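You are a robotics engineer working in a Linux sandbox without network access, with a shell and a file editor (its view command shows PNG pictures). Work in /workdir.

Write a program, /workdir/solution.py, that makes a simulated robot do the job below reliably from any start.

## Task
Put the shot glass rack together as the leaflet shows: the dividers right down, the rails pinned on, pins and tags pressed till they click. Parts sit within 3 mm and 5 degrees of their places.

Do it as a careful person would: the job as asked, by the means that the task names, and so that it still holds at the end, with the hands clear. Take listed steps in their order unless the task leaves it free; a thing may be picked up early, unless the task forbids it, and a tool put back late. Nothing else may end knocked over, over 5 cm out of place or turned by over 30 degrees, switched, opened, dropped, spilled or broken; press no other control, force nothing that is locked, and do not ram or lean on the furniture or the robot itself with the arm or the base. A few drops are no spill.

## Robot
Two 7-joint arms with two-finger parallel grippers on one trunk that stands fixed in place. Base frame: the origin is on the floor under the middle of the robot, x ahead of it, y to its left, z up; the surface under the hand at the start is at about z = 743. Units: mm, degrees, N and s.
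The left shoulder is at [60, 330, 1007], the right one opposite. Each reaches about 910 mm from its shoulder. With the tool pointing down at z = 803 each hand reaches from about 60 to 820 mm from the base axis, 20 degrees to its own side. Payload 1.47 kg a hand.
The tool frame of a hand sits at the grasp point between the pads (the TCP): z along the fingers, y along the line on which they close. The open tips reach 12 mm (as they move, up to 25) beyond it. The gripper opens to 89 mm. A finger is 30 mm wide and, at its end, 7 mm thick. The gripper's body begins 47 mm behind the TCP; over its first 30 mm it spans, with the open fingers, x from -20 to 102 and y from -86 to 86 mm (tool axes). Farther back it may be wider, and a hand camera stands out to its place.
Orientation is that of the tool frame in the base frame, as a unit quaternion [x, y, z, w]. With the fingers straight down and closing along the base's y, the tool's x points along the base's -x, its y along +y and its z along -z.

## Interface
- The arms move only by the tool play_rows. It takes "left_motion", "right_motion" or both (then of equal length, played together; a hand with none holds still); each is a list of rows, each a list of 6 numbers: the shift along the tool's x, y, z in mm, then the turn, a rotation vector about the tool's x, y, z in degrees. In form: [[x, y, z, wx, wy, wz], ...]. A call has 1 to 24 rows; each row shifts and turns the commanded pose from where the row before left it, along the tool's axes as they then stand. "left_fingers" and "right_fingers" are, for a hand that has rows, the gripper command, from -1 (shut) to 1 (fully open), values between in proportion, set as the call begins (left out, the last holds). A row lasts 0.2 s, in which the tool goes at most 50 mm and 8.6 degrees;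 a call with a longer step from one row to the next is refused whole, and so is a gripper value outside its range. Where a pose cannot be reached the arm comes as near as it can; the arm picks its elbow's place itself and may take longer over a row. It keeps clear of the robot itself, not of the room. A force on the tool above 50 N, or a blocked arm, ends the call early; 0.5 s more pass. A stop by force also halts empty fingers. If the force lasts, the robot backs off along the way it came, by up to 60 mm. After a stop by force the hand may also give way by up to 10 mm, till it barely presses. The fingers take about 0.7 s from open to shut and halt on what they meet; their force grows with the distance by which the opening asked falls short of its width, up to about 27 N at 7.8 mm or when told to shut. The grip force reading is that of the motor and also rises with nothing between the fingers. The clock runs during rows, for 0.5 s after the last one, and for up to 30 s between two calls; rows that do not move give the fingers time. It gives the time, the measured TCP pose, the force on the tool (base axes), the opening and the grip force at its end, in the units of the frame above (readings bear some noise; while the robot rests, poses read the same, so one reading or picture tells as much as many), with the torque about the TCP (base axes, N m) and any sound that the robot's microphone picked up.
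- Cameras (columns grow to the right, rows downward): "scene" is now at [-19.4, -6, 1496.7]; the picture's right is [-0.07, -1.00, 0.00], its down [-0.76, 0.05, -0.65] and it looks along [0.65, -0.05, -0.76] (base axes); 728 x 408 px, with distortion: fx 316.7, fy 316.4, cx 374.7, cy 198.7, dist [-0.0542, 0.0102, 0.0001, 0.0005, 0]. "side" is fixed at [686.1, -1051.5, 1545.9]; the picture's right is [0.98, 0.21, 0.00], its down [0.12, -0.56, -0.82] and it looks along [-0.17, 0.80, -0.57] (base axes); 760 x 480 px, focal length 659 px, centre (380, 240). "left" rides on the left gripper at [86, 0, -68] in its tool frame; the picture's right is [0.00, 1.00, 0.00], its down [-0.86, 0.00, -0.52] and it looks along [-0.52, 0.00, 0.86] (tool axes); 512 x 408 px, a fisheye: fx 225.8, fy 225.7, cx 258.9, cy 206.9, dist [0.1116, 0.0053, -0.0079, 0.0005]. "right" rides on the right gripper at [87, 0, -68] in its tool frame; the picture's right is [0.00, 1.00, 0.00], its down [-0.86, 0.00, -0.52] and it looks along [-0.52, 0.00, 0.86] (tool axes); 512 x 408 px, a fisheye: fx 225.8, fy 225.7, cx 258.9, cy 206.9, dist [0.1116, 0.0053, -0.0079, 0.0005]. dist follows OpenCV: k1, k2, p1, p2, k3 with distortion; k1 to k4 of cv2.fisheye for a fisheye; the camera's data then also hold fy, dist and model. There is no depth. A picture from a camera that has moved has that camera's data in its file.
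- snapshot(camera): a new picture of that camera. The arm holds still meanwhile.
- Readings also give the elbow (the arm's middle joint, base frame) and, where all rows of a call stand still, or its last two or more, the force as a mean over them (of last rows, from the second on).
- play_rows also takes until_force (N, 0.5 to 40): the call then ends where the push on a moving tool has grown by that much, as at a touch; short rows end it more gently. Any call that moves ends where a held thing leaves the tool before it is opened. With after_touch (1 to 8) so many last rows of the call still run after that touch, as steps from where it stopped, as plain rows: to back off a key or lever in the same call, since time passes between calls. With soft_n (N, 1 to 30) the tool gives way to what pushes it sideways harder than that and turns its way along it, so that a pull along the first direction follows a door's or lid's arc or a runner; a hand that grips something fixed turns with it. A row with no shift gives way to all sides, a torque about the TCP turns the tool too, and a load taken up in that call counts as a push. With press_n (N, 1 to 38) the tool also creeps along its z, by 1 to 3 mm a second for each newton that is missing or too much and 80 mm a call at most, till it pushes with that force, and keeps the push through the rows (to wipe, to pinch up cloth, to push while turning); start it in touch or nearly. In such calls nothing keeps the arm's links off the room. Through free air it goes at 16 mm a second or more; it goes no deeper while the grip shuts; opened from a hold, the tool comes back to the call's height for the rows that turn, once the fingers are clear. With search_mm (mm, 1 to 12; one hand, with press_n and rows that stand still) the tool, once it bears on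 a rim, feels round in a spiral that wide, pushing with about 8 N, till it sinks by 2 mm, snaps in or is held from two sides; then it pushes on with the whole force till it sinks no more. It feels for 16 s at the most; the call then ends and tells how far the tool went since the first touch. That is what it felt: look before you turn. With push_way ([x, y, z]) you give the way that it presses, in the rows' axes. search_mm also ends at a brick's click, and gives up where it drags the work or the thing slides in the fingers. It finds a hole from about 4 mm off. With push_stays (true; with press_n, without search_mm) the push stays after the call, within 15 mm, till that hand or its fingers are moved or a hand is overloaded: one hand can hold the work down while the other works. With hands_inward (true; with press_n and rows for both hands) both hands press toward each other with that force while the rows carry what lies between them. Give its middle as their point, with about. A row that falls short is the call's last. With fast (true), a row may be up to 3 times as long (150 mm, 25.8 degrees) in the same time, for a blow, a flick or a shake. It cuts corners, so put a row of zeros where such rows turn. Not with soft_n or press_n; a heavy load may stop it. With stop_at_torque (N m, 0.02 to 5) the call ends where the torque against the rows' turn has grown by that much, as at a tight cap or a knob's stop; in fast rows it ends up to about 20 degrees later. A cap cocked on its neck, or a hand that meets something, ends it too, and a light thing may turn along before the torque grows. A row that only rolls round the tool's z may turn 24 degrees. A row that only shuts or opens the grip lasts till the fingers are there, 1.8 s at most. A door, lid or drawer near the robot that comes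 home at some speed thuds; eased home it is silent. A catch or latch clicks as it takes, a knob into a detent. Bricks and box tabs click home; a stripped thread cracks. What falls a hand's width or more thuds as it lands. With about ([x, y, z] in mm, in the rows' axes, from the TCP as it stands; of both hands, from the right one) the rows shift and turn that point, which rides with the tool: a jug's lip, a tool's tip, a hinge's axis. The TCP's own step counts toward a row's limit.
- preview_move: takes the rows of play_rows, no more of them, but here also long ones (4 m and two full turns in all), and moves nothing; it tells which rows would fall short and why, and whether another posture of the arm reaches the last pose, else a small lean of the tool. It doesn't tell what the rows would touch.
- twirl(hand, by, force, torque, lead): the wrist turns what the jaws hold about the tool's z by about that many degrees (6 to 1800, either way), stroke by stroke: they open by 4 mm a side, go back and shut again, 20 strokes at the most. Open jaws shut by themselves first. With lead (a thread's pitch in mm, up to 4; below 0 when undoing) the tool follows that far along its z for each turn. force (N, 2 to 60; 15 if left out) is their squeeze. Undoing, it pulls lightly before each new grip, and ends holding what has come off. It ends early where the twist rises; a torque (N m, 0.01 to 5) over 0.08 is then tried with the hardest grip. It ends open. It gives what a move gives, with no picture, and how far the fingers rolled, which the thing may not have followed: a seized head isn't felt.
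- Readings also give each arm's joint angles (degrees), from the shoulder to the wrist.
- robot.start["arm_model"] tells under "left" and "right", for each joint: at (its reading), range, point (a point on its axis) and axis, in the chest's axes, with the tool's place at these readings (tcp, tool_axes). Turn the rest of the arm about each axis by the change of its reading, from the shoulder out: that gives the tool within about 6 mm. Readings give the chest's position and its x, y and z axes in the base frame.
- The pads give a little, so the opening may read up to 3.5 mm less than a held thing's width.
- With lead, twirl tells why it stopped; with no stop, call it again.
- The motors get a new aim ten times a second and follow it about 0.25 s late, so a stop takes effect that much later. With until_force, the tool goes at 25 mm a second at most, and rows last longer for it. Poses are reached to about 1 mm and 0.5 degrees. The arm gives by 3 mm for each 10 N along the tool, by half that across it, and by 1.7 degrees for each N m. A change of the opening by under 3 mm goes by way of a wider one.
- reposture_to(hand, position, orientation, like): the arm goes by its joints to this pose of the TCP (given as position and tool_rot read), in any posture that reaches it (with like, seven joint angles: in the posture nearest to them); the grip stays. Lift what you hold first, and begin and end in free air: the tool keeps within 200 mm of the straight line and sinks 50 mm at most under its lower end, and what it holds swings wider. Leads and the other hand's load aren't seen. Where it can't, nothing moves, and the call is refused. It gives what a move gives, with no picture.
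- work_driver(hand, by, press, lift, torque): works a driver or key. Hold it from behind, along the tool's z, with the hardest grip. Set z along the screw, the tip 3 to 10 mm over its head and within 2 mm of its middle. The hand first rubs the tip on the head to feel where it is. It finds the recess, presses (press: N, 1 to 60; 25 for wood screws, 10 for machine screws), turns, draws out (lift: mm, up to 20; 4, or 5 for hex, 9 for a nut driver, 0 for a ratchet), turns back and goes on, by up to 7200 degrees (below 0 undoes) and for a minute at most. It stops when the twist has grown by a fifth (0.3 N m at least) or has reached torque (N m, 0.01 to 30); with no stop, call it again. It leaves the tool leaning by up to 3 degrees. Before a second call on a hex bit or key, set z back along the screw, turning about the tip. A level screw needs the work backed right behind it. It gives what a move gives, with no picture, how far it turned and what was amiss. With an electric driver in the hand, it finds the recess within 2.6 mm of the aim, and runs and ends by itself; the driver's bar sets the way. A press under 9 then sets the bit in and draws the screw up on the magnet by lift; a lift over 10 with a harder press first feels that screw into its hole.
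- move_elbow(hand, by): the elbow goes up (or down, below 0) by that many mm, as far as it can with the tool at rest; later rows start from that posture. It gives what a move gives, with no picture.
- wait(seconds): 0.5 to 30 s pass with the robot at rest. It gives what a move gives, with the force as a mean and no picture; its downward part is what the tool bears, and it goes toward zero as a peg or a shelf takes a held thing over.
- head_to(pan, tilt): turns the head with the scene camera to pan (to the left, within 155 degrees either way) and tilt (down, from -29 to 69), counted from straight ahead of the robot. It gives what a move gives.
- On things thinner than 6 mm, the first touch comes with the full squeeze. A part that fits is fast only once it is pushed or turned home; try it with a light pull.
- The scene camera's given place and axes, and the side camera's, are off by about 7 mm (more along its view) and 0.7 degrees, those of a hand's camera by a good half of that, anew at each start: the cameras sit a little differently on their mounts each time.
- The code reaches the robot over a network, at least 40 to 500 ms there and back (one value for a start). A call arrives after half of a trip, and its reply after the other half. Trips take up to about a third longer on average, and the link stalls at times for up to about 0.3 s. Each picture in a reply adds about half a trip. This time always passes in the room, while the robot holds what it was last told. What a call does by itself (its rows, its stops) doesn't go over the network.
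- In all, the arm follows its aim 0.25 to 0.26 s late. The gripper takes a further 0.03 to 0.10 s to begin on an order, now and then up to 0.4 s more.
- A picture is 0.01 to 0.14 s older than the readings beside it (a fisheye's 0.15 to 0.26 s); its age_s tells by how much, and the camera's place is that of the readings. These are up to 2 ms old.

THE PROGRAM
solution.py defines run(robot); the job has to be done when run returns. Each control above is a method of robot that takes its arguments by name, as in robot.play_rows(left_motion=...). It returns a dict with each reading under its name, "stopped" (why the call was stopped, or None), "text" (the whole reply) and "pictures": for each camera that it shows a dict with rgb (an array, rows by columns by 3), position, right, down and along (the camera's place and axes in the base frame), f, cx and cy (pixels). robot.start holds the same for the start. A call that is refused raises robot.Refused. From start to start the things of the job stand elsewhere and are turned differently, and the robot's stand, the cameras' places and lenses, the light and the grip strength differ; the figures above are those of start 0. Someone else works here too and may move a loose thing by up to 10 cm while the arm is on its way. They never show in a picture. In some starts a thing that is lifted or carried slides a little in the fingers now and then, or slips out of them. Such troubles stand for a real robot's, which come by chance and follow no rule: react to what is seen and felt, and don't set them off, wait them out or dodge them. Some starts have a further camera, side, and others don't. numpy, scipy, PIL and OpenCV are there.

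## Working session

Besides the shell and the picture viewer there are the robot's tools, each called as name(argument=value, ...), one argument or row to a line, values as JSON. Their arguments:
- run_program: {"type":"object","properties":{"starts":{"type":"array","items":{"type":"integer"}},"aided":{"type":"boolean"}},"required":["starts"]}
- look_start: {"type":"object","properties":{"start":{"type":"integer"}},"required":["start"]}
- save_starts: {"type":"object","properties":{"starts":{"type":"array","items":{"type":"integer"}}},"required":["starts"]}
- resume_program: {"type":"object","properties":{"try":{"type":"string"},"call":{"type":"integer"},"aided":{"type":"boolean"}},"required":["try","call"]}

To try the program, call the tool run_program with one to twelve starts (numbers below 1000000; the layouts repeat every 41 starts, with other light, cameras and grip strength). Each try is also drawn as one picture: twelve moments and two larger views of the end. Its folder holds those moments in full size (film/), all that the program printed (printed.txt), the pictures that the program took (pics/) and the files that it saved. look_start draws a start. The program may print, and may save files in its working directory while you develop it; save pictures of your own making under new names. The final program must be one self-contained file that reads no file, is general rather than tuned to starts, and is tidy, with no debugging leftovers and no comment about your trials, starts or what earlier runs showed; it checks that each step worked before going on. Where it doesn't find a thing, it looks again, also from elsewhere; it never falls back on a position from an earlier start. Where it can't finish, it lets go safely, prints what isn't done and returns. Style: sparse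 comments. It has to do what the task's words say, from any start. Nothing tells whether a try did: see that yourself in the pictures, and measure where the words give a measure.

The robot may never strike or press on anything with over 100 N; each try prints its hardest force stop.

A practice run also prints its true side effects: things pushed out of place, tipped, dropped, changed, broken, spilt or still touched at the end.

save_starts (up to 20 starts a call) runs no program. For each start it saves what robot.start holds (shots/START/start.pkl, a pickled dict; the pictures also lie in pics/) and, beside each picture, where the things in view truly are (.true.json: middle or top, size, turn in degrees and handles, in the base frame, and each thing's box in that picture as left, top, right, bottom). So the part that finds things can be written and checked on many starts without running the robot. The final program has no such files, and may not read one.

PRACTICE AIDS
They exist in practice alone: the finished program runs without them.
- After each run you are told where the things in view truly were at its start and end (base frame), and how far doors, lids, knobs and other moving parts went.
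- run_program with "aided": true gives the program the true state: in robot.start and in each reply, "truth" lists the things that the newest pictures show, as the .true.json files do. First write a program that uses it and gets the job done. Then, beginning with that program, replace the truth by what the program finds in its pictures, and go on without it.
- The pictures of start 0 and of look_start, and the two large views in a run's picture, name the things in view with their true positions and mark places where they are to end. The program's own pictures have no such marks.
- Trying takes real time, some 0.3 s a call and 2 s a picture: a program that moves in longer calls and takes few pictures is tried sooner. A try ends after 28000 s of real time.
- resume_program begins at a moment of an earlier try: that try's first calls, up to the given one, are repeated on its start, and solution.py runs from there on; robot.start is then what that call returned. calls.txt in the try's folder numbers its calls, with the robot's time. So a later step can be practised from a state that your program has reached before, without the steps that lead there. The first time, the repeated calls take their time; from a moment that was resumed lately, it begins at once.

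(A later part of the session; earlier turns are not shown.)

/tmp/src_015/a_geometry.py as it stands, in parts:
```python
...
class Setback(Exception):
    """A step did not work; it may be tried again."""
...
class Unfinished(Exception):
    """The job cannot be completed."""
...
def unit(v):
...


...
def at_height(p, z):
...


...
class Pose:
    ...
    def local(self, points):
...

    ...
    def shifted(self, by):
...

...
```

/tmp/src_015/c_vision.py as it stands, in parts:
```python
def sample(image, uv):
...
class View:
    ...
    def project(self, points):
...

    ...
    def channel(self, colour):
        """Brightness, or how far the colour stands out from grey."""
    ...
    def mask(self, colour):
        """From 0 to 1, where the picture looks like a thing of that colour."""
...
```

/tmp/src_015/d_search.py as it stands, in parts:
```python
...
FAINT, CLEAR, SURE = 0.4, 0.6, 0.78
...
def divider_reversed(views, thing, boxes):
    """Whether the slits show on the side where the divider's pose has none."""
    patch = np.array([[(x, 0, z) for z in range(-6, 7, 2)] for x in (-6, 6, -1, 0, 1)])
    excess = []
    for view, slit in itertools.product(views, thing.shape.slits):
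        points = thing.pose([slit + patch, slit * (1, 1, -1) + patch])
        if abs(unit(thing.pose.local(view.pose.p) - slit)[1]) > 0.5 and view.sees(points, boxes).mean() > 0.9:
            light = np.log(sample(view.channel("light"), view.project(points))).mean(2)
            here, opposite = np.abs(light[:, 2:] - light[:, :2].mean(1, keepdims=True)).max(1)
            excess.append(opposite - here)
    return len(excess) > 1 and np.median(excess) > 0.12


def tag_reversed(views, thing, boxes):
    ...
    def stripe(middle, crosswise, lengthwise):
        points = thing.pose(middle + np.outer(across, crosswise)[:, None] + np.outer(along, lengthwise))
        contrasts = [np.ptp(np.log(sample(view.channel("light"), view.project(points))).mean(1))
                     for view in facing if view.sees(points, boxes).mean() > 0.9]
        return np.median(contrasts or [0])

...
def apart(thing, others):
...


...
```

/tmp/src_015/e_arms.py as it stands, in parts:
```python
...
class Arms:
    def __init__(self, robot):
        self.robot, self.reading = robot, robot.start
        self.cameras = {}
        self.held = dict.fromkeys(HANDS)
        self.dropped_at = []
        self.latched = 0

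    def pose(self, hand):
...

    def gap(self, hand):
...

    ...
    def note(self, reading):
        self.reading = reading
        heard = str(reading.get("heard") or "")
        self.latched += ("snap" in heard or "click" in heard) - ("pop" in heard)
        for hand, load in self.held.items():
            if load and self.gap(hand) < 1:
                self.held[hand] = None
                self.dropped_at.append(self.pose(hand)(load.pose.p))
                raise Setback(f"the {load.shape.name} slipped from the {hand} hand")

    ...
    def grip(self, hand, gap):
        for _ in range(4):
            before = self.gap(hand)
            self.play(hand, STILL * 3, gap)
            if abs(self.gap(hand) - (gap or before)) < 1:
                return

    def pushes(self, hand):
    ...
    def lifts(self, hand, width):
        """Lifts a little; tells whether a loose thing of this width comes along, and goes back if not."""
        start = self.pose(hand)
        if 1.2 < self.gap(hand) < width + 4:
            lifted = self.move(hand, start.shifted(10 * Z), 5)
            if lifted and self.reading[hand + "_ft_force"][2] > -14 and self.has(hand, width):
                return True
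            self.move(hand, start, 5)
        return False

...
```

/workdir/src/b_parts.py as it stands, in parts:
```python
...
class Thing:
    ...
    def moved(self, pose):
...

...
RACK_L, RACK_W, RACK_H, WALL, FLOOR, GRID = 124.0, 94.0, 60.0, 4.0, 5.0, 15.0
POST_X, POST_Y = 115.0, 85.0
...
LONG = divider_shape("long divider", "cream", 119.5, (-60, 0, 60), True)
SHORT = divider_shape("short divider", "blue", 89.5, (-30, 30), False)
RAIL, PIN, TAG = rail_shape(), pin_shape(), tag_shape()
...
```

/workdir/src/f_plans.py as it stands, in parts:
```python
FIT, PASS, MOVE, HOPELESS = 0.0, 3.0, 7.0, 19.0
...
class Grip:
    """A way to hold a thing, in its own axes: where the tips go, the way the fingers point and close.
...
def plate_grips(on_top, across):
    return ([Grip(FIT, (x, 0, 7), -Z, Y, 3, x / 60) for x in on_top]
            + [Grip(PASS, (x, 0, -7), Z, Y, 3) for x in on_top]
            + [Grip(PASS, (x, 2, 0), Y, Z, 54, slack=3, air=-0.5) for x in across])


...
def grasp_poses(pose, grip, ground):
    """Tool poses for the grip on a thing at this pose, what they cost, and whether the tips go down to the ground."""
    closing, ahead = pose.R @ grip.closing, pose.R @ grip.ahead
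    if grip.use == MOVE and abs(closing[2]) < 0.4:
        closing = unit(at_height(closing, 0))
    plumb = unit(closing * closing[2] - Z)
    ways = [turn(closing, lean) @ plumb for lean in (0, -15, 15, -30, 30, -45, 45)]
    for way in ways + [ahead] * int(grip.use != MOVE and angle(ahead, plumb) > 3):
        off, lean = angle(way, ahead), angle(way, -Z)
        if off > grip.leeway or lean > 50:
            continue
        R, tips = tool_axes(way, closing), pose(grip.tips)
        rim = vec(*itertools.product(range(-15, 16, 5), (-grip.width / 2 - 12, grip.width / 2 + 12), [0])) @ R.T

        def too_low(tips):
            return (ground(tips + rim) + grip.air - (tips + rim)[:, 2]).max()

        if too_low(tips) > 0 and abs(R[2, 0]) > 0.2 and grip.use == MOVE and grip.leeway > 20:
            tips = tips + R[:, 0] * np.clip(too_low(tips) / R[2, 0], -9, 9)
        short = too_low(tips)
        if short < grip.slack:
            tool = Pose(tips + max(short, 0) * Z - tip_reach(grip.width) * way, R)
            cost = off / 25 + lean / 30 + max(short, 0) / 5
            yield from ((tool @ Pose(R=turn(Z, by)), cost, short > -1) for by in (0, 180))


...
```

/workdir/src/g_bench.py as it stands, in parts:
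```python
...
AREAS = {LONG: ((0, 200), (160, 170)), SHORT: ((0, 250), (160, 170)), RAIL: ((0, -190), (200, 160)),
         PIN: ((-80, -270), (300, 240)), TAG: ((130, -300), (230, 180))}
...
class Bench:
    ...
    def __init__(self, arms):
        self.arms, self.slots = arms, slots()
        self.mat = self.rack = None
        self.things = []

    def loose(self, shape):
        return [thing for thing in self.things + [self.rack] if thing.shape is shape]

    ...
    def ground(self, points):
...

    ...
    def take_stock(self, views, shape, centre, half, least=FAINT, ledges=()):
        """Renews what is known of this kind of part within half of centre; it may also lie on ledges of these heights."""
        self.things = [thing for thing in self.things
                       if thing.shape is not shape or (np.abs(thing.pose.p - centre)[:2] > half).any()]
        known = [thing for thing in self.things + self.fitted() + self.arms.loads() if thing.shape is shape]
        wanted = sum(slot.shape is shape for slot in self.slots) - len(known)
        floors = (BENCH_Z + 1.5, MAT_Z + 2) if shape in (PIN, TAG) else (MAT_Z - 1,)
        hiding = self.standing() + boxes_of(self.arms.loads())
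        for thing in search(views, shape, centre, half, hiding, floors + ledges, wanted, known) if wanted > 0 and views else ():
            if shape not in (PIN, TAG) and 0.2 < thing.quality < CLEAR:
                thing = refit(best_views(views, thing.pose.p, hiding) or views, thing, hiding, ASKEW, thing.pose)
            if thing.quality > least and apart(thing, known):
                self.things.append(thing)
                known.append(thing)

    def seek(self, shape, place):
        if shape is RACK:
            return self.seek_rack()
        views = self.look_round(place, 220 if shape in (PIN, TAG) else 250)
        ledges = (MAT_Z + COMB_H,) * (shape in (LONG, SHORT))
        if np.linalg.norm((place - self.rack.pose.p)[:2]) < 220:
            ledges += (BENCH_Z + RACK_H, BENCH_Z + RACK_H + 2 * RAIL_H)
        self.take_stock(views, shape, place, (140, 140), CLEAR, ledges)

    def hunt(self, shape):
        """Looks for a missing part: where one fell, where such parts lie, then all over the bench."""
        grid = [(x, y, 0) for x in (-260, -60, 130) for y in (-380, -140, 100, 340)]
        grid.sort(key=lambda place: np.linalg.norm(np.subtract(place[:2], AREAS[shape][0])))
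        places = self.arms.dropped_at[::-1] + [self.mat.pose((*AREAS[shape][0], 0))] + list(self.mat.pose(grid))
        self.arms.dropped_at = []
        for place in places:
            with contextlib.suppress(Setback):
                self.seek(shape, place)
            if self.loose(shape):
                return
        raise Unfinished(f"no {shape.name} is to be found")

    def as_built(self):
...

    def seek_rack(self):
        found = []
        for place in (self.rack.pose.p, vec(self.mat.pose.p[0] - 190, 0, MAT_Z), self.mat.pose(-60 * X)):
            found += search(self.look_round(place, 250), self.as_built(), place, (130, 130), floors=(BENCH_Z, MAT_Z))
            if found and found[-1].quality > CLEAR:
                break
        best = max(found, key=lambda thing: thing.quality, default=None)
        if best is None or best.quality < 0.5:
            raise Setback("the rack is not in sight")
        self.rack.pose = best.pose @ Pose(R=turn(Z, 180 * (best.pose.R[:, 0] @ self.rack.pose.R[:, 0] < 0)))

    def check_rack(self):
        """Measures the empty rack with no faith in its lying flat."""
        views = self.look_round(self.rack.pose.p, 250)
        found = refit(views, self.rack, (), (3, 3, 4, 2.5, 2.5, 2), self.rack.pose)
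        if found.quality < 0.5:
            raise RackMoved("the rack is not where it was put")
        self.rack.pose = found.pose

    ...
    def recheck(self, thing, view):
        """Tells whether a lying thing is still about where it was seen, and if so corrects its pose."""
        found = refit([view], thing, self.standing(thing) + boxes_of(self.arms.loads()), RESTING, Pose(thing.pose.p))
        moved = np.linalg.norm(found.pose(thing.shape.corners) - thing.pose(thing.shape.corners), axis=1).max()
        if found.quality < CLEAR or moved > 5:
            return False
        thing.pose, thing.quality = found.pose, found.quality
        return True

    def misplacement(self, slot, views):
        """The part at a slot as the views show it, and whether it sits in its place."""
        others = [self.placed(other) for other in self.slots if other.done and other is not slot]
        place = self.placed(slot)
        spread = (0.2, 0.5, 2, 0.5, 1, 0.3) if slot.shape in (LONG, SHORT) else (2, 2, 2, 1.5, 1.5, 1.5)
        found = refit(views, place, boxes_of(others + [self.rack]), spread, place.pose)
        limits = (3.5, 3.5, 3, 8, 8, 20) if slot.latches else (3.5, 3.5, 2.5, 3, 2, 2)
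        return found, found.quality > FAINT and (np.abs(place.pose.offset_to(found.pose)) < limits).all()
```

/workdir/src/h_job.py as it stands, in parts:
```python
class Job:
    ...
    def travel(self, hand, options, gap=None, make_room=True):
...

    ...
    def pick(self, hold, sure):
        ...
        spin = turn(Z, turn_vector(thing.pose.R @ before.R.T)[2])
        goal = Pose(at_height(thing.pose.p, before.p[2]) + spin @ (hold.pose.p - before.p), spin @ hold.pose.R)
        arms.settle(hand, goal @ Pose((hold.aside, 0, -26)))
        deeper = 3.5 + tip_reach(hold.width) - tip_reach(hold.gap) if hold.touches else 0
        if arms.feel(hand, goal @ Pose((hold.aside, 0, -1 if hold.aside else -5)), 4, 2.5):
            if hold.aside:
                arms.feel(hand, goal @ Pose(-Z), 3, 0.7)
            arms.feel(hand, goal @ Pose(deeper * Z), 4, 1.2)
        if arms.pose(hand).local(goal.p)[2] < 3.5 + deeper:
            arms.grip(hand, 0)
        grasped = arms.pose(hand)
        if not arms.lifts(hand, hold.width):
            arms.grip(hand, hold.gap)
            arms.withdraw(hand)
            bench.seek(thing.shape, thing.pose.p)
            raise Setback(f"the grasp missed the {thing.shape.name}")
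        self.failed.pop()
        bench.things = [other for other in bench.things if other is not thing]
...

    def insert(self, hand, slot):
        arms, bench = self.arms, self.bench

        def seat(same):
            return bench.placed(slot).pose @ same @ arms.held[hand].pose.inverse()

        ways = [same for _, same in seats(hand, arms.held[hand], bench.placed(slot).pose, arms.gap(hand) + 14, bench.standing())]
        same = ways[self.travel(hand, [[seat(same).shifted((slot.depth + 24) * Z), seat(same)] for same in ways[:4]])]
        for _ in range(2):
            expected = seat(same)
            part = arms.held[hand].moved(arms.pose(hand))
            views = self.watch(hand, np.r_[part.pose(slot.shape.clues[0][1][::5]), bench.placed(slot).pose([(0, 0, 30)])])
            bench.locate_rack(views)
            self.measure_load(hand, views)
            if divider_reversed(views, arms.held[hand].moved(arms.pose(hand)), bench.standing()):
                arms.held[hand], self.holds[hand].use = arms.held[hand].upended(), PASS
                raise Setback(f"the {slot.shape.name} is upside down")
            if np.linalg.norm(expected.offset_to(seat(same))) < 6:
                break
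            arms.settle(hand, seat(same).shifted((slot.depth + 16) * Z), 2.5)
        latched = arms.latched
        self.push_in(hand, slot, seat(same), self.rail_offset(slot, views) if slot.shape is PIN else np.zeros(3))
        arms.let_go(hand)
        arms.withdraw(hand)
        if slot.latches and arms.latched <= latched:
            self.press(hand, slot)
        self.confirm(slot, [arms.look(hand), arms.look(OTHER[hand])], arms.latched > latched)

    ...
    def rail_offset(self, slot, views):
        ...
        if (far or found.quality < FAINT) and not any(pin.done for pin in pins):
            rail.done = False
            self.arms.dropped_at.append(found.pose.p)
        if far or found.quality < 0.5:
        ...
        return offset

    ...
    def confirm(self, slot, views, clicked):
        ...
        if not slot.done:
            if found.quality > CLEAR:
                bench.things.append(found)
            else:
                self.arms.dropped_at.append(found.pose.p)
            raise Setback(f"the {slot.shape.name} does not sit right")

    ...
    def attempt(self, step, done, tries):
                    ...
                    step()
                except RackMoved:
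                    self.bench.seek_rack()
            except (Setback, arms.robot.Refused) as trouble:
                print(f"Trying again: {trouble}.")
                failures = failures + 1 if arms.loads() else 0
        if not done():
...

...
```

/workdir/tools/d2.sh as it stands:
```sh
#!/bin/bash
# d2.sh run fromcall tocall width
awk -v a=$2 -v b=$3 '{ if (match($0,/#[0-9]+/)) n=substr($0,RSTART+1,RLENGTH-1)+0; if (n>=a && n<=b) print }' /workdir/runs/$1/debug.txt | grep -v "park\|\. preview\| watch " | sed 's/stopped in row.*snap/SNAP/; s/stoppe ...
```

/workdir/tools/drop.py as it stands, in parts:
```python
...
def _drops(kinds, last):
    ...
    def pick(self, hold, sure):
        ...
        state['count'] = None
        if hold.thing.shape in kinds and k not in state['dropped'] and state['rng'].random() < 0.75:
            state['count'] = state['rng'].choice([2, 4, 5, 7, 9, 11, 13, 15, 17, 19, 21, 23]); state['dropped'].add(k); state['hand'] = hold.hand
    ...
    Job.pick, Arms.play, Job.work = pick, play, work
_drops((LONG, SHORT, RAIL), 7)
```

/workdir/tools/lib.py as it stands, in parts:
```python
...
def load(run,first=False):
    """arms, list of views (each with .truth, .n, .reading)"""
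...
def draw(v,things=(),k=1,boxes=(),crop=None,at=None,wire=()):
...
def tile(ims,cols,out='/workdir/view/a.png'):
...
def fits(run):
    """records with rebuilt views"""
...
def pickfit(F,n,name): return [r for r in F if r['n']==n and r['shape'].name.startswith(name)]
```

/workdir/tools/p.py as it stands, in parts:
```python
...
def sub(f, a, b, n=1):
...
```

```bash
cd /workdir && tools/d2.sh 016_start51 520 640 150 | grep -v "locate_rack\|FILL\|search" | head -30; echo; tools/d2.sh 016_start47 0 2000 150 | grep -B4 "does not get"; tools/d2.sh 016_start33 100 200 150 | grep "measure_load\|PRINT"
```

```text
[#521] feel right True rest [ 0.4 -0.3 0.1] F [0.5, 0.3, -0.2]
[#522] feel right True rest [-0.8 -0.3 0.1] F [-0.2, 0.2, -0.1]
[#527] picked True gap 19.0
[#531] measure_load rail q0.91 [444.2 -3. 831.2] yaw 90.1 tilt 0.7 | err [ 0. -0. 0.] y-90 t0 moved [-0.4 0.5 -0.3 0.5 -0. -0.1] 0s
[#533] PRINT Trying again: the right hand does not get to its place.
[#537] measure_load rail q0.89 [443.1 -2.9 829.6] yaw 89.7 tilt 0.6 | err [0. 0. 1.] y-90 t0 moved [-0.1 0.2 -0.1 0.6 -0.2 0. ] 0s
[#539] PRINT Trying again: the right hand does not get to its place.
[#539] lay_aside right
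[#542] feel right True rest [0.2 0.2 2.1] F [0.1, 1.3, 0.0]
 . #543 right [588.8, -9.7, 772.1] F [0.0, -1.2, -0.5] gap 19.0 
[#543] feel right False rest [ -0.6 0.7 -14. ] F [0.0, -1.2, -0.5]
[#554] rail q0.91 [589.1 -9.7 749.3] yaw 91.2 tilt 0.1 | err [0. 0. 0.] y-89 t0
[#554] rail q0.02 [448.7 48. 748.3] yaw 80.6 tilt 0.2 | err [ 9. 51. -58.] y90 t0
[#554] choose rail [589.1 -9.7 749.3] right FIT w 19 gap 35 aside 0 lean 0 yaw -89 cost 3.5
[#557] recheck rail q0.97 [589.2 -9.9 749.2] yaw 91.1 tilt 0.2 | err [0. 0. 0.] y-89 t0 moved [ 0.1 -0.2 -0. 0.1 0. -0. ] 0s
[#559] feel right True rest [ 0.7 -0.1 -0.6] F [0.3, 0.0, 0.1]
[#560] feel right True rest [-0.6 -0.4 0.7] F [0.0, -0.2, 0.4]
[#565] picked True gap 18.9
[#569] measure_load rail q0.88 [443.9 -5.3 828.7] yaw 89.8 tilt 0.5 | err [-0. -0. 1.] y-90 t1 moved [-0.6 0.5 -0.5 0.6 -0.2 0. ] 0s
[#571] PRINT Trying again: the right hand does not get to its place.
[#575] measure_load rail q0.89 [443.4 -2.9 830.7] yaw 89.9 tilt 0.9 | err [0. 0. 1.] y-90 t1 moved [-0.2 0. 0.2 0.6 0. -0.1] 0s
[#577] PRINT Trying again: the right hand does not get to its place.
[#577] lay_aside right
[#580] feel right True rest [-0.5 0.4 -1.7] F [0.0, 0.7, -1.7]
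 . #581 right [589.2, -8.3, 771.7] F [0.2, 0.7, -0.2] gap 19.0 
[#581] feel right False rest [ -0.8 -0.1 -13.9] F [0.2, 0.7, -0.2]
[#592] rail q0.91 [589.7 -8.4 749.5] yaw 91.7 tilt 0.1 | err [1. 1. 0.] y-89 t0
[#592] rail q0.02 [450.9 3.6 747.9] yaw 79.0 tilt 0.1 | err [ 11. 7. -58.] y90 t0
[#592] choose rail [589.7 -8.4 749.5] right FIT w 19 gap 35 aside 0 lean 0 yaw -88 cost 3.5
[#595] recheck rail q0.97 [589.4 -8.8 749.5] yaw 91.6 tilt 0.1 | err [0. 0. 0.] y-89 t0 moved [-0.3 -0.4 -0. 0. -0. -0.1] 0s

[#413] feel right True rest [0.2 0.1 0. ] F [-0.5, -0.4, 0.0]
[#418] picked True gap 18.7
[#428] locate_rack rack q0.74 [359.2 2.6 740.3] yaw 90.5 tilt 0.1 | err [ 0. -0. 0.] y-90 t0 moved [-0.1 -0.2 0.3 -0. -0. -0. ] 0s
[#428] measure_load rail q0.89 [444.5 3.1 830.8] yaw 90.7 tilt 0.2 | err [1. 0. 1.] y91 t1 moved [-0.2 0.7 -0.7 0.5 -0.1 -0. ] 0s
[#430] PRINT Trying again: the right hand does not get to its place.
[#430] FILL 5 rail
[#434] locate_rack rack q0.74 [359.2 2.7 740.2] yaw 90.5 tilt 0.1 | err [ 0. -0. 0.] y-90 t0 moved [ 0.2 0. 0.2 -0. -0. -0. ] 0s
[#434] measure_load rail q0.89 [443.7 3.1 830.3] yaw 90.2 tilt 0.5 | err [1. 0. 0.] y90 t0 moved [-0.2 0.1 0.1 0.3 -0.1 0. ] 0s
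[#436] PRINT Trying again: the right hand does not get to its place.
[#123] measure_load long divider q0.47 [440.8 -5.9 848.8] yaw -90.3 tilt 0.3 | err [-0. -4. -1.] y-90 t0 moved [ 4. 0.1 0.8 0. -0.2 0.1] 7s
[#123] PRINT Trying again: the long divider in the left hand is not clear.
[#127] measure_load long divider q0.47 [440.5 -3.6 850.6] yaw -90.3 tilt 0.7 | err [-0. -2. -0.] y-90 t0 moved [ 1.9 0.2 0.5 -0.1 -0.5 -0.1] 7s
[#127] PRINT Trying again: the long divider in the left hand is not clear.
[#174] measure_load long divider q0.48 [439.8 -5.6 850. ] yaw -89.9 tilt 0.5 | err [-0. -4. -1.] y-90 t0 moved [ 2.7 0.2 1.4 0.1 -0.4 0. ] 7s
[#174] PRINT Trying again: the long divider in the left hand is not clear.
[#178] measure_load long divider q0.48 [440. -3.1 849.1] yaw -90.4 tilt 0.4 | err [-0. -3. -1.] y-90 t0 moved [ 2.4 0.2 1.3 0. -0.2 0. ] 7s
[#178] PRINT Trying again: the long divider in the left hand is not clear.
```

```bash
cd /workdir && python tools/calls.py 016_start51 304 313 | cut -c1-170; python tools/calls.py 016_start51 327 333 | cut -c1-170;  python tools/calls.py 016_start51 410 425 | cut -c1-170; tools/d2.sh 016_start23 130 200 150 | grep "choose"; python tools/calls.py 016_start23 138 146 | cut -c1-170
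```

```text
304 play l 3 [-0.8 -0.6  0.3] {} -> [596.6, -1.8, 791.2] F [0.2, -0.3, 0.5] g 70.3 0.1  
305 play l 10 [ 0.3  0.  20.5] {'l_force': 4} -> [596.8, -1.9, 771.8] F [-0.2, 0.7, 0.0] g 70.3 0.0  
306 play l 12 [ 0.2 -0.7 13. ] {'l_force': 4} -> [596.4, -1.3, 762.4] F [-0.8, 0.0, 1.0] g 70.3 0.0 stopped in row 12 (left hand): the force on the tool changed 
307 play l 3 [0. 0. 0.] {'fingers': -1.0} -> [599.0, -4.7, 770.1] F [1.2, -1.0, 8.9] g 0.0 15.8  
308 play l 3 [0. 0. 0.] {'fingers': -1.0} -> [598.9, -4.7, 770.1] F [1.6, -0.8, 10.6] g 0.0 16.3  
309 play l 3 [0. 0. 0.] {'fingers': 0.57} -> [598.8, -4.7, 770.0] F [-0.4, -0.1, -1.2] g 69.7 0.1  
310 play l 6 [  0.  -0. -55.] {} -> [596.8, -1.6, 817.4] F [0.0, 0.8, 0.1] g 69.7 0.0  
311 move l 1 [0 0 0] {'hand': 'left', 'by': 200} -> [596.9, -1.6, 817.3] F [0.0, -0.1, -1.3] g 69.7 0.1  
313 play l 22 [-278.9 -205.3 -157.6] {} -> [399.4, 428.0, 980.3] F [-0.1, -0.8, 1.2] g 69.7 0.1  
327 play r 10 [-0.1 -0.3 20.8] {'l_force': 4} -> [549.1, -38.2, 770.8] F [-0.1, 0.3, 0.0] g 69.9 0.0  
328 play r 12 [-0.9 -0.1 12.3] {'l_force': 4} -> [548.5, -38.8, 765.3] F [-1.0, 0.1, 0.7] g 69.9 0.1 stopped in row 10 (right hand): the force on the tool change 
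329 play r 3 [0. 0. 0.] {'fingers': -1.0} -> [552.2, -40.4, 770.0] F [-0.8, -2.2, 8.9] g 0.0 16.2  
330 play r 3 [0. 0. 0.] {'fingers': -1.0} -> [552.1, -40.2, 770.0] F [1.8, -3.4, 7.4] g 0.0 16.1  
331 play r 3 [0. 0. 0.] {'fingers': 0.57} -> [552.2, -40.0, 770.1] F [0.1, 0.1, -0.2] g 70.1 0.0  
332 play r 6 [  0.  -0. -55.] {} -> [549.4, -40.4, 820.7] F [-0.1, 1.0, 0.1] g 70.1 0.1  
410 play l 24 [-25.6 -32.4  69.3] {'fingers': 0.57} -> [597.0, 60.3, 833.5] F [0.2, -0.3, -0.6] g 70.1 0.1  
411 play l 8 [14.6 -2.2 14.5] {'fingers': 0.57} -> [610.5, 68.5, 819.5] F [-0.5, 0.6, -0.1] g 70.1 0.1  
413 play l 5 [-1.3 -0.3 27.8] {} -> [608.9, 67.8, 791.0] F [0.3, -0.4, 0.5] g 70.1 0.0  
414 play l 10 [ 0.2  0.5 20.3] {'l_force': 4} -> [610.2, 66.0, 771.1] F [-0.3, 0.2, -0.2] g 70.1 0.0  
415 play l 12 [ 0.8 -1.5 12.3] {'l_force': 4} -> [610.2, 68.2, 761.7] F [-0.4, 0.2, 0.1] g 70.1 0.3 stopped in row 12 (left hand): the force on the tool changed 
416 play l 3 [0. 0. 0.] {'fingers': -1.0} -> [611.4, 68.2, 765.4] F [-1.6, 1.3, 6.0] g 54.0 21.7  
417 play l 3 [0. 0. 0.] {'fingers': -1.0} -> [611.4, 68.1, 765.4] F [-2.6, 1.3, 7.3] g 54.0 21.5  
418 play l 4 [  0.   0. -10.] {} -> [610.4, 68.3, 771.5] F [0.0, -0.1, -0.4] g 54.0 21.9  
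419 play l 6 [  0.5   0.9 -25.9] {} -> [611.3, 68.1, 797.5] F [0.2, -0.6, -0.5] g 54.0 21.4  
420 play l 5 [  0.   0. -35.] {} -> [611.2, 68.1, 832.7] F [0.7, 0.1, -0.1] g 54.0 21.5  
422 play l 24 [-44.3  81.7 -94.2] {} -> [489.7, 0.7, 928.9] F [-0.1, 0.6, 0.0] g 54.0 22.1  
423 play l 9 [25.  43.8 37.4] {} -> [467.5, -13.4, 877.7] F [-0.3, -1.1, 0.2] g 54.0 22.3  
425 play r 15 [348.2  59.6 143. ] {'fingers': -0.62} -> [556.1, -56.4, 926.3] F [1.0, -0.7, -0.2] g 17.2 0.0  
[#133] choose long divider [618.2 313.9 780. ] left PASS w 54 gap 70 aside -3.5 lean 41 yaw -180 cost 12.8
[#157] choose long divider [619.3 333.4 770.3] left FIT w 3 gap 19 aside 0 lean 1 yaw 180 cost 3.7
[#174] choose long divider [620.2 313.9 779.7] left PASS w 54 gap 70 aside 3.5 lean 41 yaw 180 cost 11.3
[#197] choose long divider [618.6 329.3 770.9] left FIT w 3 gap 13 aside 0 lean 2 yaw -180 cost 4.7
138 play l 11 [ 0.2  0.  24.9] {'l_force': 4} -> [644.6, 298.5, 795.5] F [-0.4, -0.3, 0.3] g 70.0 0.2  
139 play l 6 [ 3.3 -0.6  0. ] {'l_force': 3} -> [648.4, 299.1, 795.7] F [-0.1, -0.6, -0.2] g 70.0 0.1  
140 play l 2 [-0.5 -0.   0.8] {'l_force': 4} -> [648.1, 299.3, 795.9] F [-0.3, -0.6, 0.0] g 70.0 0.2  
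141 play l 3 [0. 0. 0.] {'fingers': -1.0} -> [649.7, 303.8, 808.3] F [-6.2, 4.2, 22.2] g 24.9 22.5  
142 play l 3 [0. 0. 0.] {'fingers': -1.0} -> [650.1, 304.0, 808.8] F [-6.1, 4.4, 22.9] g 23.0 24.9  
143 play l 3 [0. 0. 0.] {'fingers': -1.0} -> [650.4, 304.0, 809.0] F [-5.7, 4.2, 22.6] g 23.0 25.2  
144 play l 4 [ 0.1 -6.7 -7.4] {} -> [650.6, 303.6, 816.2] F [-3.0, 4.5, 17.3] g 10.9 23.4  
145 play l 4 [-0.2  4.5  5.6] {} -> [650.8, 306.2, 814.2] F [-3.5, 7.1, 26.4] g 11.0 23.0  
146 play l 3 [0. 0. 0.] {'fingers': 0.57} -> [651.1, 308.0, 818.8] F [0.2, -0.3, 0.1] g 69.9 0.0  
```

```bash
cd /workdir && cat > /tmp/t4.py <<'E'
exec(open('/workdir/tools/lib.py').read())
F=fits('016_start33')
r=pickfit(F,123,'long')[0]
ims=[draw(v,r['result'],1,r['boxes']) for v in r['views']]+[v.mask('cream')*255 for v in r['views']]
print([v.camera.cast*100 for v in r['views']])
F=fits('016_start50')
r=[x for x in F if x['shape'] is LONG and x['kind']=='refit'][2]
print(r['n'],[t for t in r['views'][0].truth if 'long' in t['name']])
ims+=[v.rgb[...,::-1] for v in r['views']]
tile(ims,3)
E
python /tmp/t4.py
```

```text
[array([ 95., 101., 104.], dtype=float32), array([ 99. , 101.5,  99.5], dtype=float32)]
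152 [{'name': 'long divider', 'centre': [387.0, 0.0, 772.0], 'size': [239.0, 3.0, 54.0], 'yaw': -90.0, 'tilt': 0, 'foot_top_z': [745.0, 799.0]}, {'name': 'long divider', 'centre': [390.0, 1.0, 851.0], 'size': [239.0, 3.0, 54.0], 'yaw': -90.0, 'tilt': 0, 'foot_top_z': [824.0, 878.0]}]
```

View /workdir/view/a.png

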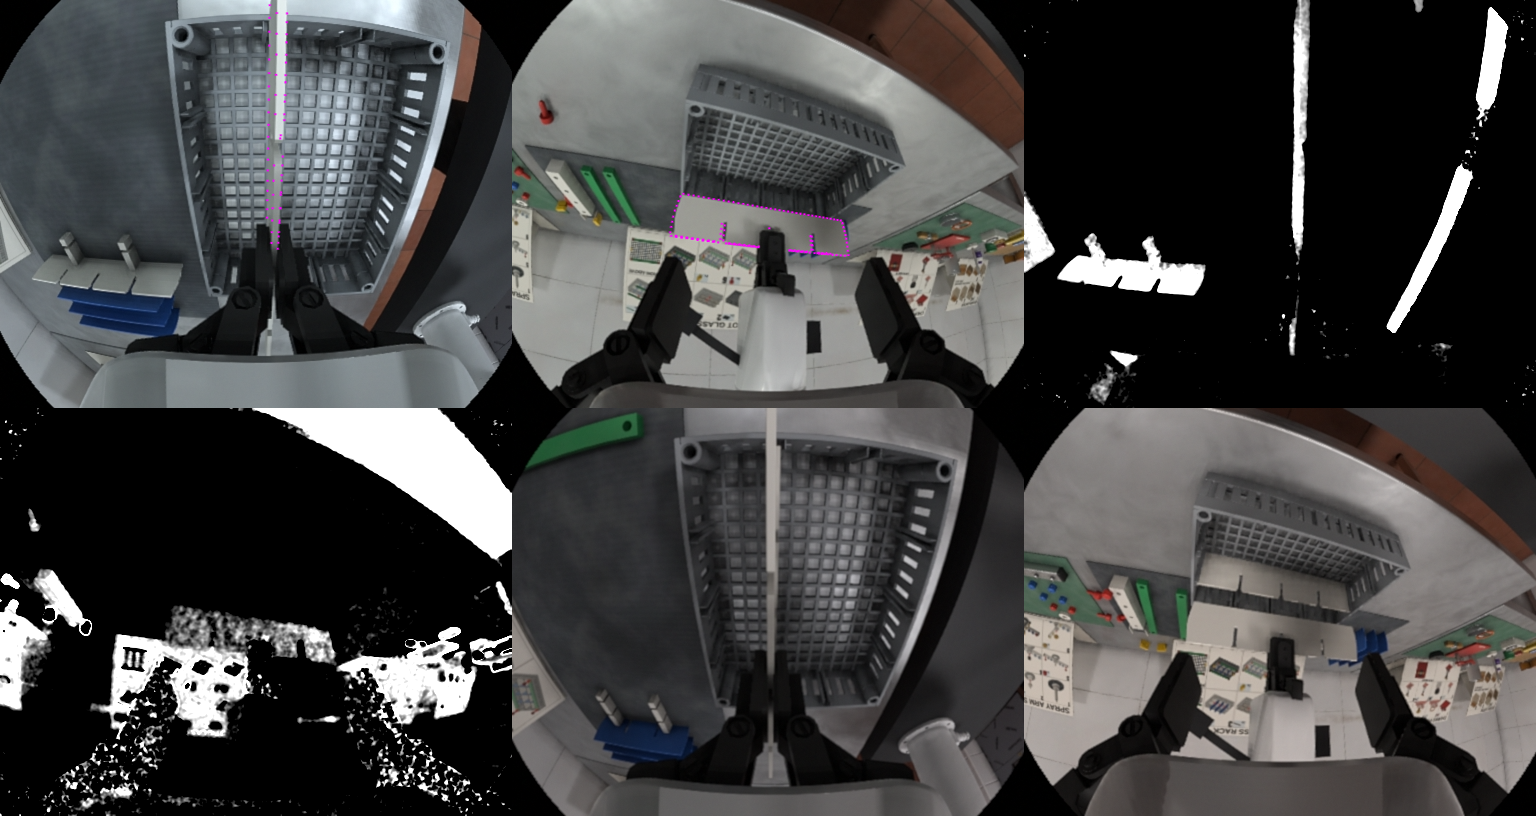

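```bash
cd /workdir && cat > /tmp/e.py <<'E'
exec(open('/workdir/tools/p.py').read())
# dropped things are sought at once
sub('e_arms.py','self.dropped_at = []','self.dropped = []')
sub('e_arms.py','self.dropped_at.append(self.pose(hand)(load.pose.p))','self.dropped.append(load.moved(self.pose(hand)))')
sub('h_job.py','''            rail.done = False
            self.arms.dropped_at.append(found.pose.p)''','''            rail.done = False
            self.arms.dropped.append(found)''')
sub('h_job.py','''            if found.quality > CLEAR:
                bench.things.append(found)
            else:
                self.arms.dropped_at.append(found.pose.p)
''','''            (bench.things if found.quality > CLEAR else self.arms.dropped).append(found)
''')
sub('h_job.py','''                try:
                    step()
                except RackMoved:
                    self.bench.seek_rack()
''','''                try:
                    self.bench.seek_dropped()
                    step()
                except RackMoved:
                    self.bench.seek_rack(self.bench.rack.pose.p)
''')
sub('g_bench.py','''            return self.seek_rack()
''','''            return self.seek_rack(place)
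''')
sub('g_bench.py','''    def seek_rack(self):
        found = []
        for place in (self.rack.pose.p, vec''','''    def seek_rack(self, first):
        found = []
        for place in (first, vec''')
sub('g_bench.py','''    def hunt(self, shape):
        """Looks for a missing part: where one fell, where such parts lie, then all over the bench."""
        grid = [(x, y, 0) for x in (-260, -60, 130) for y in (-380, -140, 100, 340)]
        grid.sort(key=lambda place: np.linalg.norm(np.subtract(place[:2], AREAS[shape][0])))
        places = self.arms.dropped_at[::-1] + [self.mat.pose((*AREAS[shape][0], 0))] + list(self.mat.pose(grid))
        self.arms.dropped_at = []
        for place in places:
            with contextlib.suppress(Setback):
                self.seek(shape, place)
            if self.loose(shape):
                return
        raise Unfinished(f"no {shape.name} is to be found")
''','''    def seek_dropped(self):
        while self.arms.dropped:
            thing = self.arms.dropped.pop()
            self.lost_at[thing.shape] = thing.pose.p
            self.seek(thing.shape, thing.pose.p)

    def hunt(self, shape):
        """Looks all over the bench for a missing part, beginning where one was lost or where such parts lie."""
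        first = self.lost_at.pop(shape, self.mat.pose((*AREAS[shape][0], 0)))
        grid = self.mat.pose([(x, y, 0) for x in (-260, -60, 130) for y in (-380, -140, 100, 340)])
        self.doubtful = []
        for place in [first] + sorted(grid, key=lambda place: np.linalg.norm(place - first)):
            with contextlib.suppress(Setback):
                self.seek(shape, place)
            if self.loose(shape):
                return
        if not self.doubtful:
            raise Unfinished(f"no {shape.name} is to be found")
        self.things.append(max(self.doubtful, key=lambda thing: thing.quality))
''')
sub('g_bench.py','''        self.things = []

''','''        self.things, self.doubtful = [], []
        self.lost_at = {}

''')
sub('g_bench.py','''            if thing.quality > least and apart(thing, known):
                self.things.append(thing)
                known.append(thing)
''','''            if thing.quality > FAINT and apart(thing, known):
                (self.things if thing.quality > least else self.doubtful).append(thing)
                known.append(thing)
''')
sub('g_bench.py','(shape in (LONG, SHORT))\n        if np','(shape in (LONG, SHORT, RAIL))\n        if np')
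sub('g_bench.py','if found.quality < CLEAR or moved > 5:','if found.quality < min(CLEAR, thing.quality - 0.08) or moved > 5:')
sub('g_bench.py','''        return found, found.quality > FAINT and (''','''        return found, found.quality > (0.3 if slot.shape is LONG else FAINT) and (''')
sub('h_job.py','''        if found.quality < 0.5:
            raise Setback(f"the {load''','''        if found.quality < (0.3 if load.shape is LONG else 0.5):
            raise Setback(f"the {load''')
sub('d_search.py','light = np.log(sample(view.channel("light"), view.project(points))).mean(2)','light = np.log1p(sample(view.channel("light"), view.project(points))).mean(2)')
sub('d_search.py','np.ptp(np.log(sample(','np.ptp(np.log1p(sample(')
# flat dividers
sub('f_plans.py','Grip(PASS, (x, 2, 0), Y, Z, 54, slack=3, air=-0.5)','Grip(PASS, (x, 4.5, 0), Y, Z, 54, slack=5.5, air=-0.5)')
sub('f_plans.py','''        closing = unit(at_height(closing, 0))
    plumb''','''        closing = unit(at_height(closing, 0))
    elif grip.air < 0 and abs(closing[2]) < 0.1:
        # Both tips have to scrape the ground to catch a flat plate.
        tips = pose(grip.tips) + np.outer((-1, 1), closing) * (grip.width / 2 + 3)
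        closing = unit(at_height(tips[1] - tips[0], np.diff(ground(tips))[0]))
    plumb''')
sub('e_arms.py','''            if abs(self.gap(hand) - (gap or before)) < 1:
                return
''','''            if abs(self.gap(hand) - before) < 1 or (gap and abs(self.gap(hand) - gap) < 1):
                return

    def clasp(self, hand, width):
        """Shuts on a thing of this width; if it is not there, the tips go little farther."""
        if width > 20:
            self.grip(hand, width - 9)
        if self.gap(hand) > width - 5:
            self.grip(hand, 0)
''')
sub('h_job.py','''< 3.5 + deeper:
            arms.grip(hand, 0)''','''< 3.5 + deeper:
            arms.clasp(hand, hold.width)''')
sub('e_arms.py','if 1.2 < self.gap(hand) < width + 4:','if max(1.2, width - 5) < self.gap(hand) < width + 4:')
# small parts go round the rack
sub('h_job.py','''        same = ways[self.travel(''','''        if slot.latches and ways:
            self.skirt_rack(hand, seat(ways[0]).shifted((slot.depth + 30) * Z))
        same = ways[self.travel(''')
sub('h_job.py','''    def insert(self, hand, slot):''','''    def skirt_rack(self, hand, goal):
        """Takes a small part round the rack's corner rather than over its cells, where no finger could fetch it."""
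        rack, start = self.bench.rack.pose, self.arms.pose(hand)
        if (np.abs(rack.local(np.linspace(start.p, goal.p, 20)))[:, :2] < (POST_X - 10, POST_Y)).all(1).any():
            end, side = np.sign(rack.local(goal.p)[0]), np.sign(rack.R[0, 1])
            with contextlib.suppress(NoWay):
                self.travel(hand, [[Pose(at_height(rack((end * (RACK_L + 45), side * (RACK_W + 45), 0)), goal.p[2]), goal.R)]])

    def insert(self, hand, slot):''')
E
python /tmp/e.py && grep -n "dropped_at\|seek_rack" src/*.py tools/hooks.py; sed -i 's/^_drops((LONG, SHORT, RAIL), 7)/_drops((LONG, SHORT, RAIL, PIN, TAG), 13)/; s/random() < 0.75/random() < 0.5/' tools/drop.py; tools/build.sh tools/drop.py && python -c "import solution" && python tools/t_plan.py 3,11,7 6
```

```text
src/g_bench.py:134:            return self.seek_rack(place)
src/g_bench.py:188:    def seek_rack(self, first):
src/h_job.py:374:                    self.bench.seek_rack(self.bench.rack.pose.p)
3 7s long @611,141 l PASS w54 g70 a0 lean0 c8.6 | pin@568,-372 r PASS w8 g24 a0 lean0 c6.7 | pin@687,-368 r PASS w8 g24 a0 lean0 c7.4 | pin@482,-294 r MOVE w18 g34 a0 lean0 c9.4 | tag@693,-275 r FIT w30 g46 a0 lean0 c10.8
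11 8s pin@656,-410 r PASS w8 g18 a3 lean0 c9.1 | pin@507,-453 r MOVE w18 g34 a0 lean0 c10.3 | pin@550,-393 r MOVE w37 g53 a0 lean0 c12.4 | tag@831,-422 r FIT w10 g26 a0 lean30 c6.9
7 11s rail@621,-125 r FIT w19 g29 a-3 lean0 c7.5 | pin@498,-240 r PASS w8 g24 a0 lean0 c6.7 | pin@534,-241 r PASS w8 g24 a0 lean0 c6.8 | pin@658,-251 r PASS w8 g24 a0 lean0 c7.3 | pin@577,-190 r MOVE w37 g53 a0 lean0 c12.3 | tag@753,-190 r FIT w10 g26 a0 lean0 c8.4 | tag@768,-250 r PASS w30 g46 a0 lean0 c9.5
```

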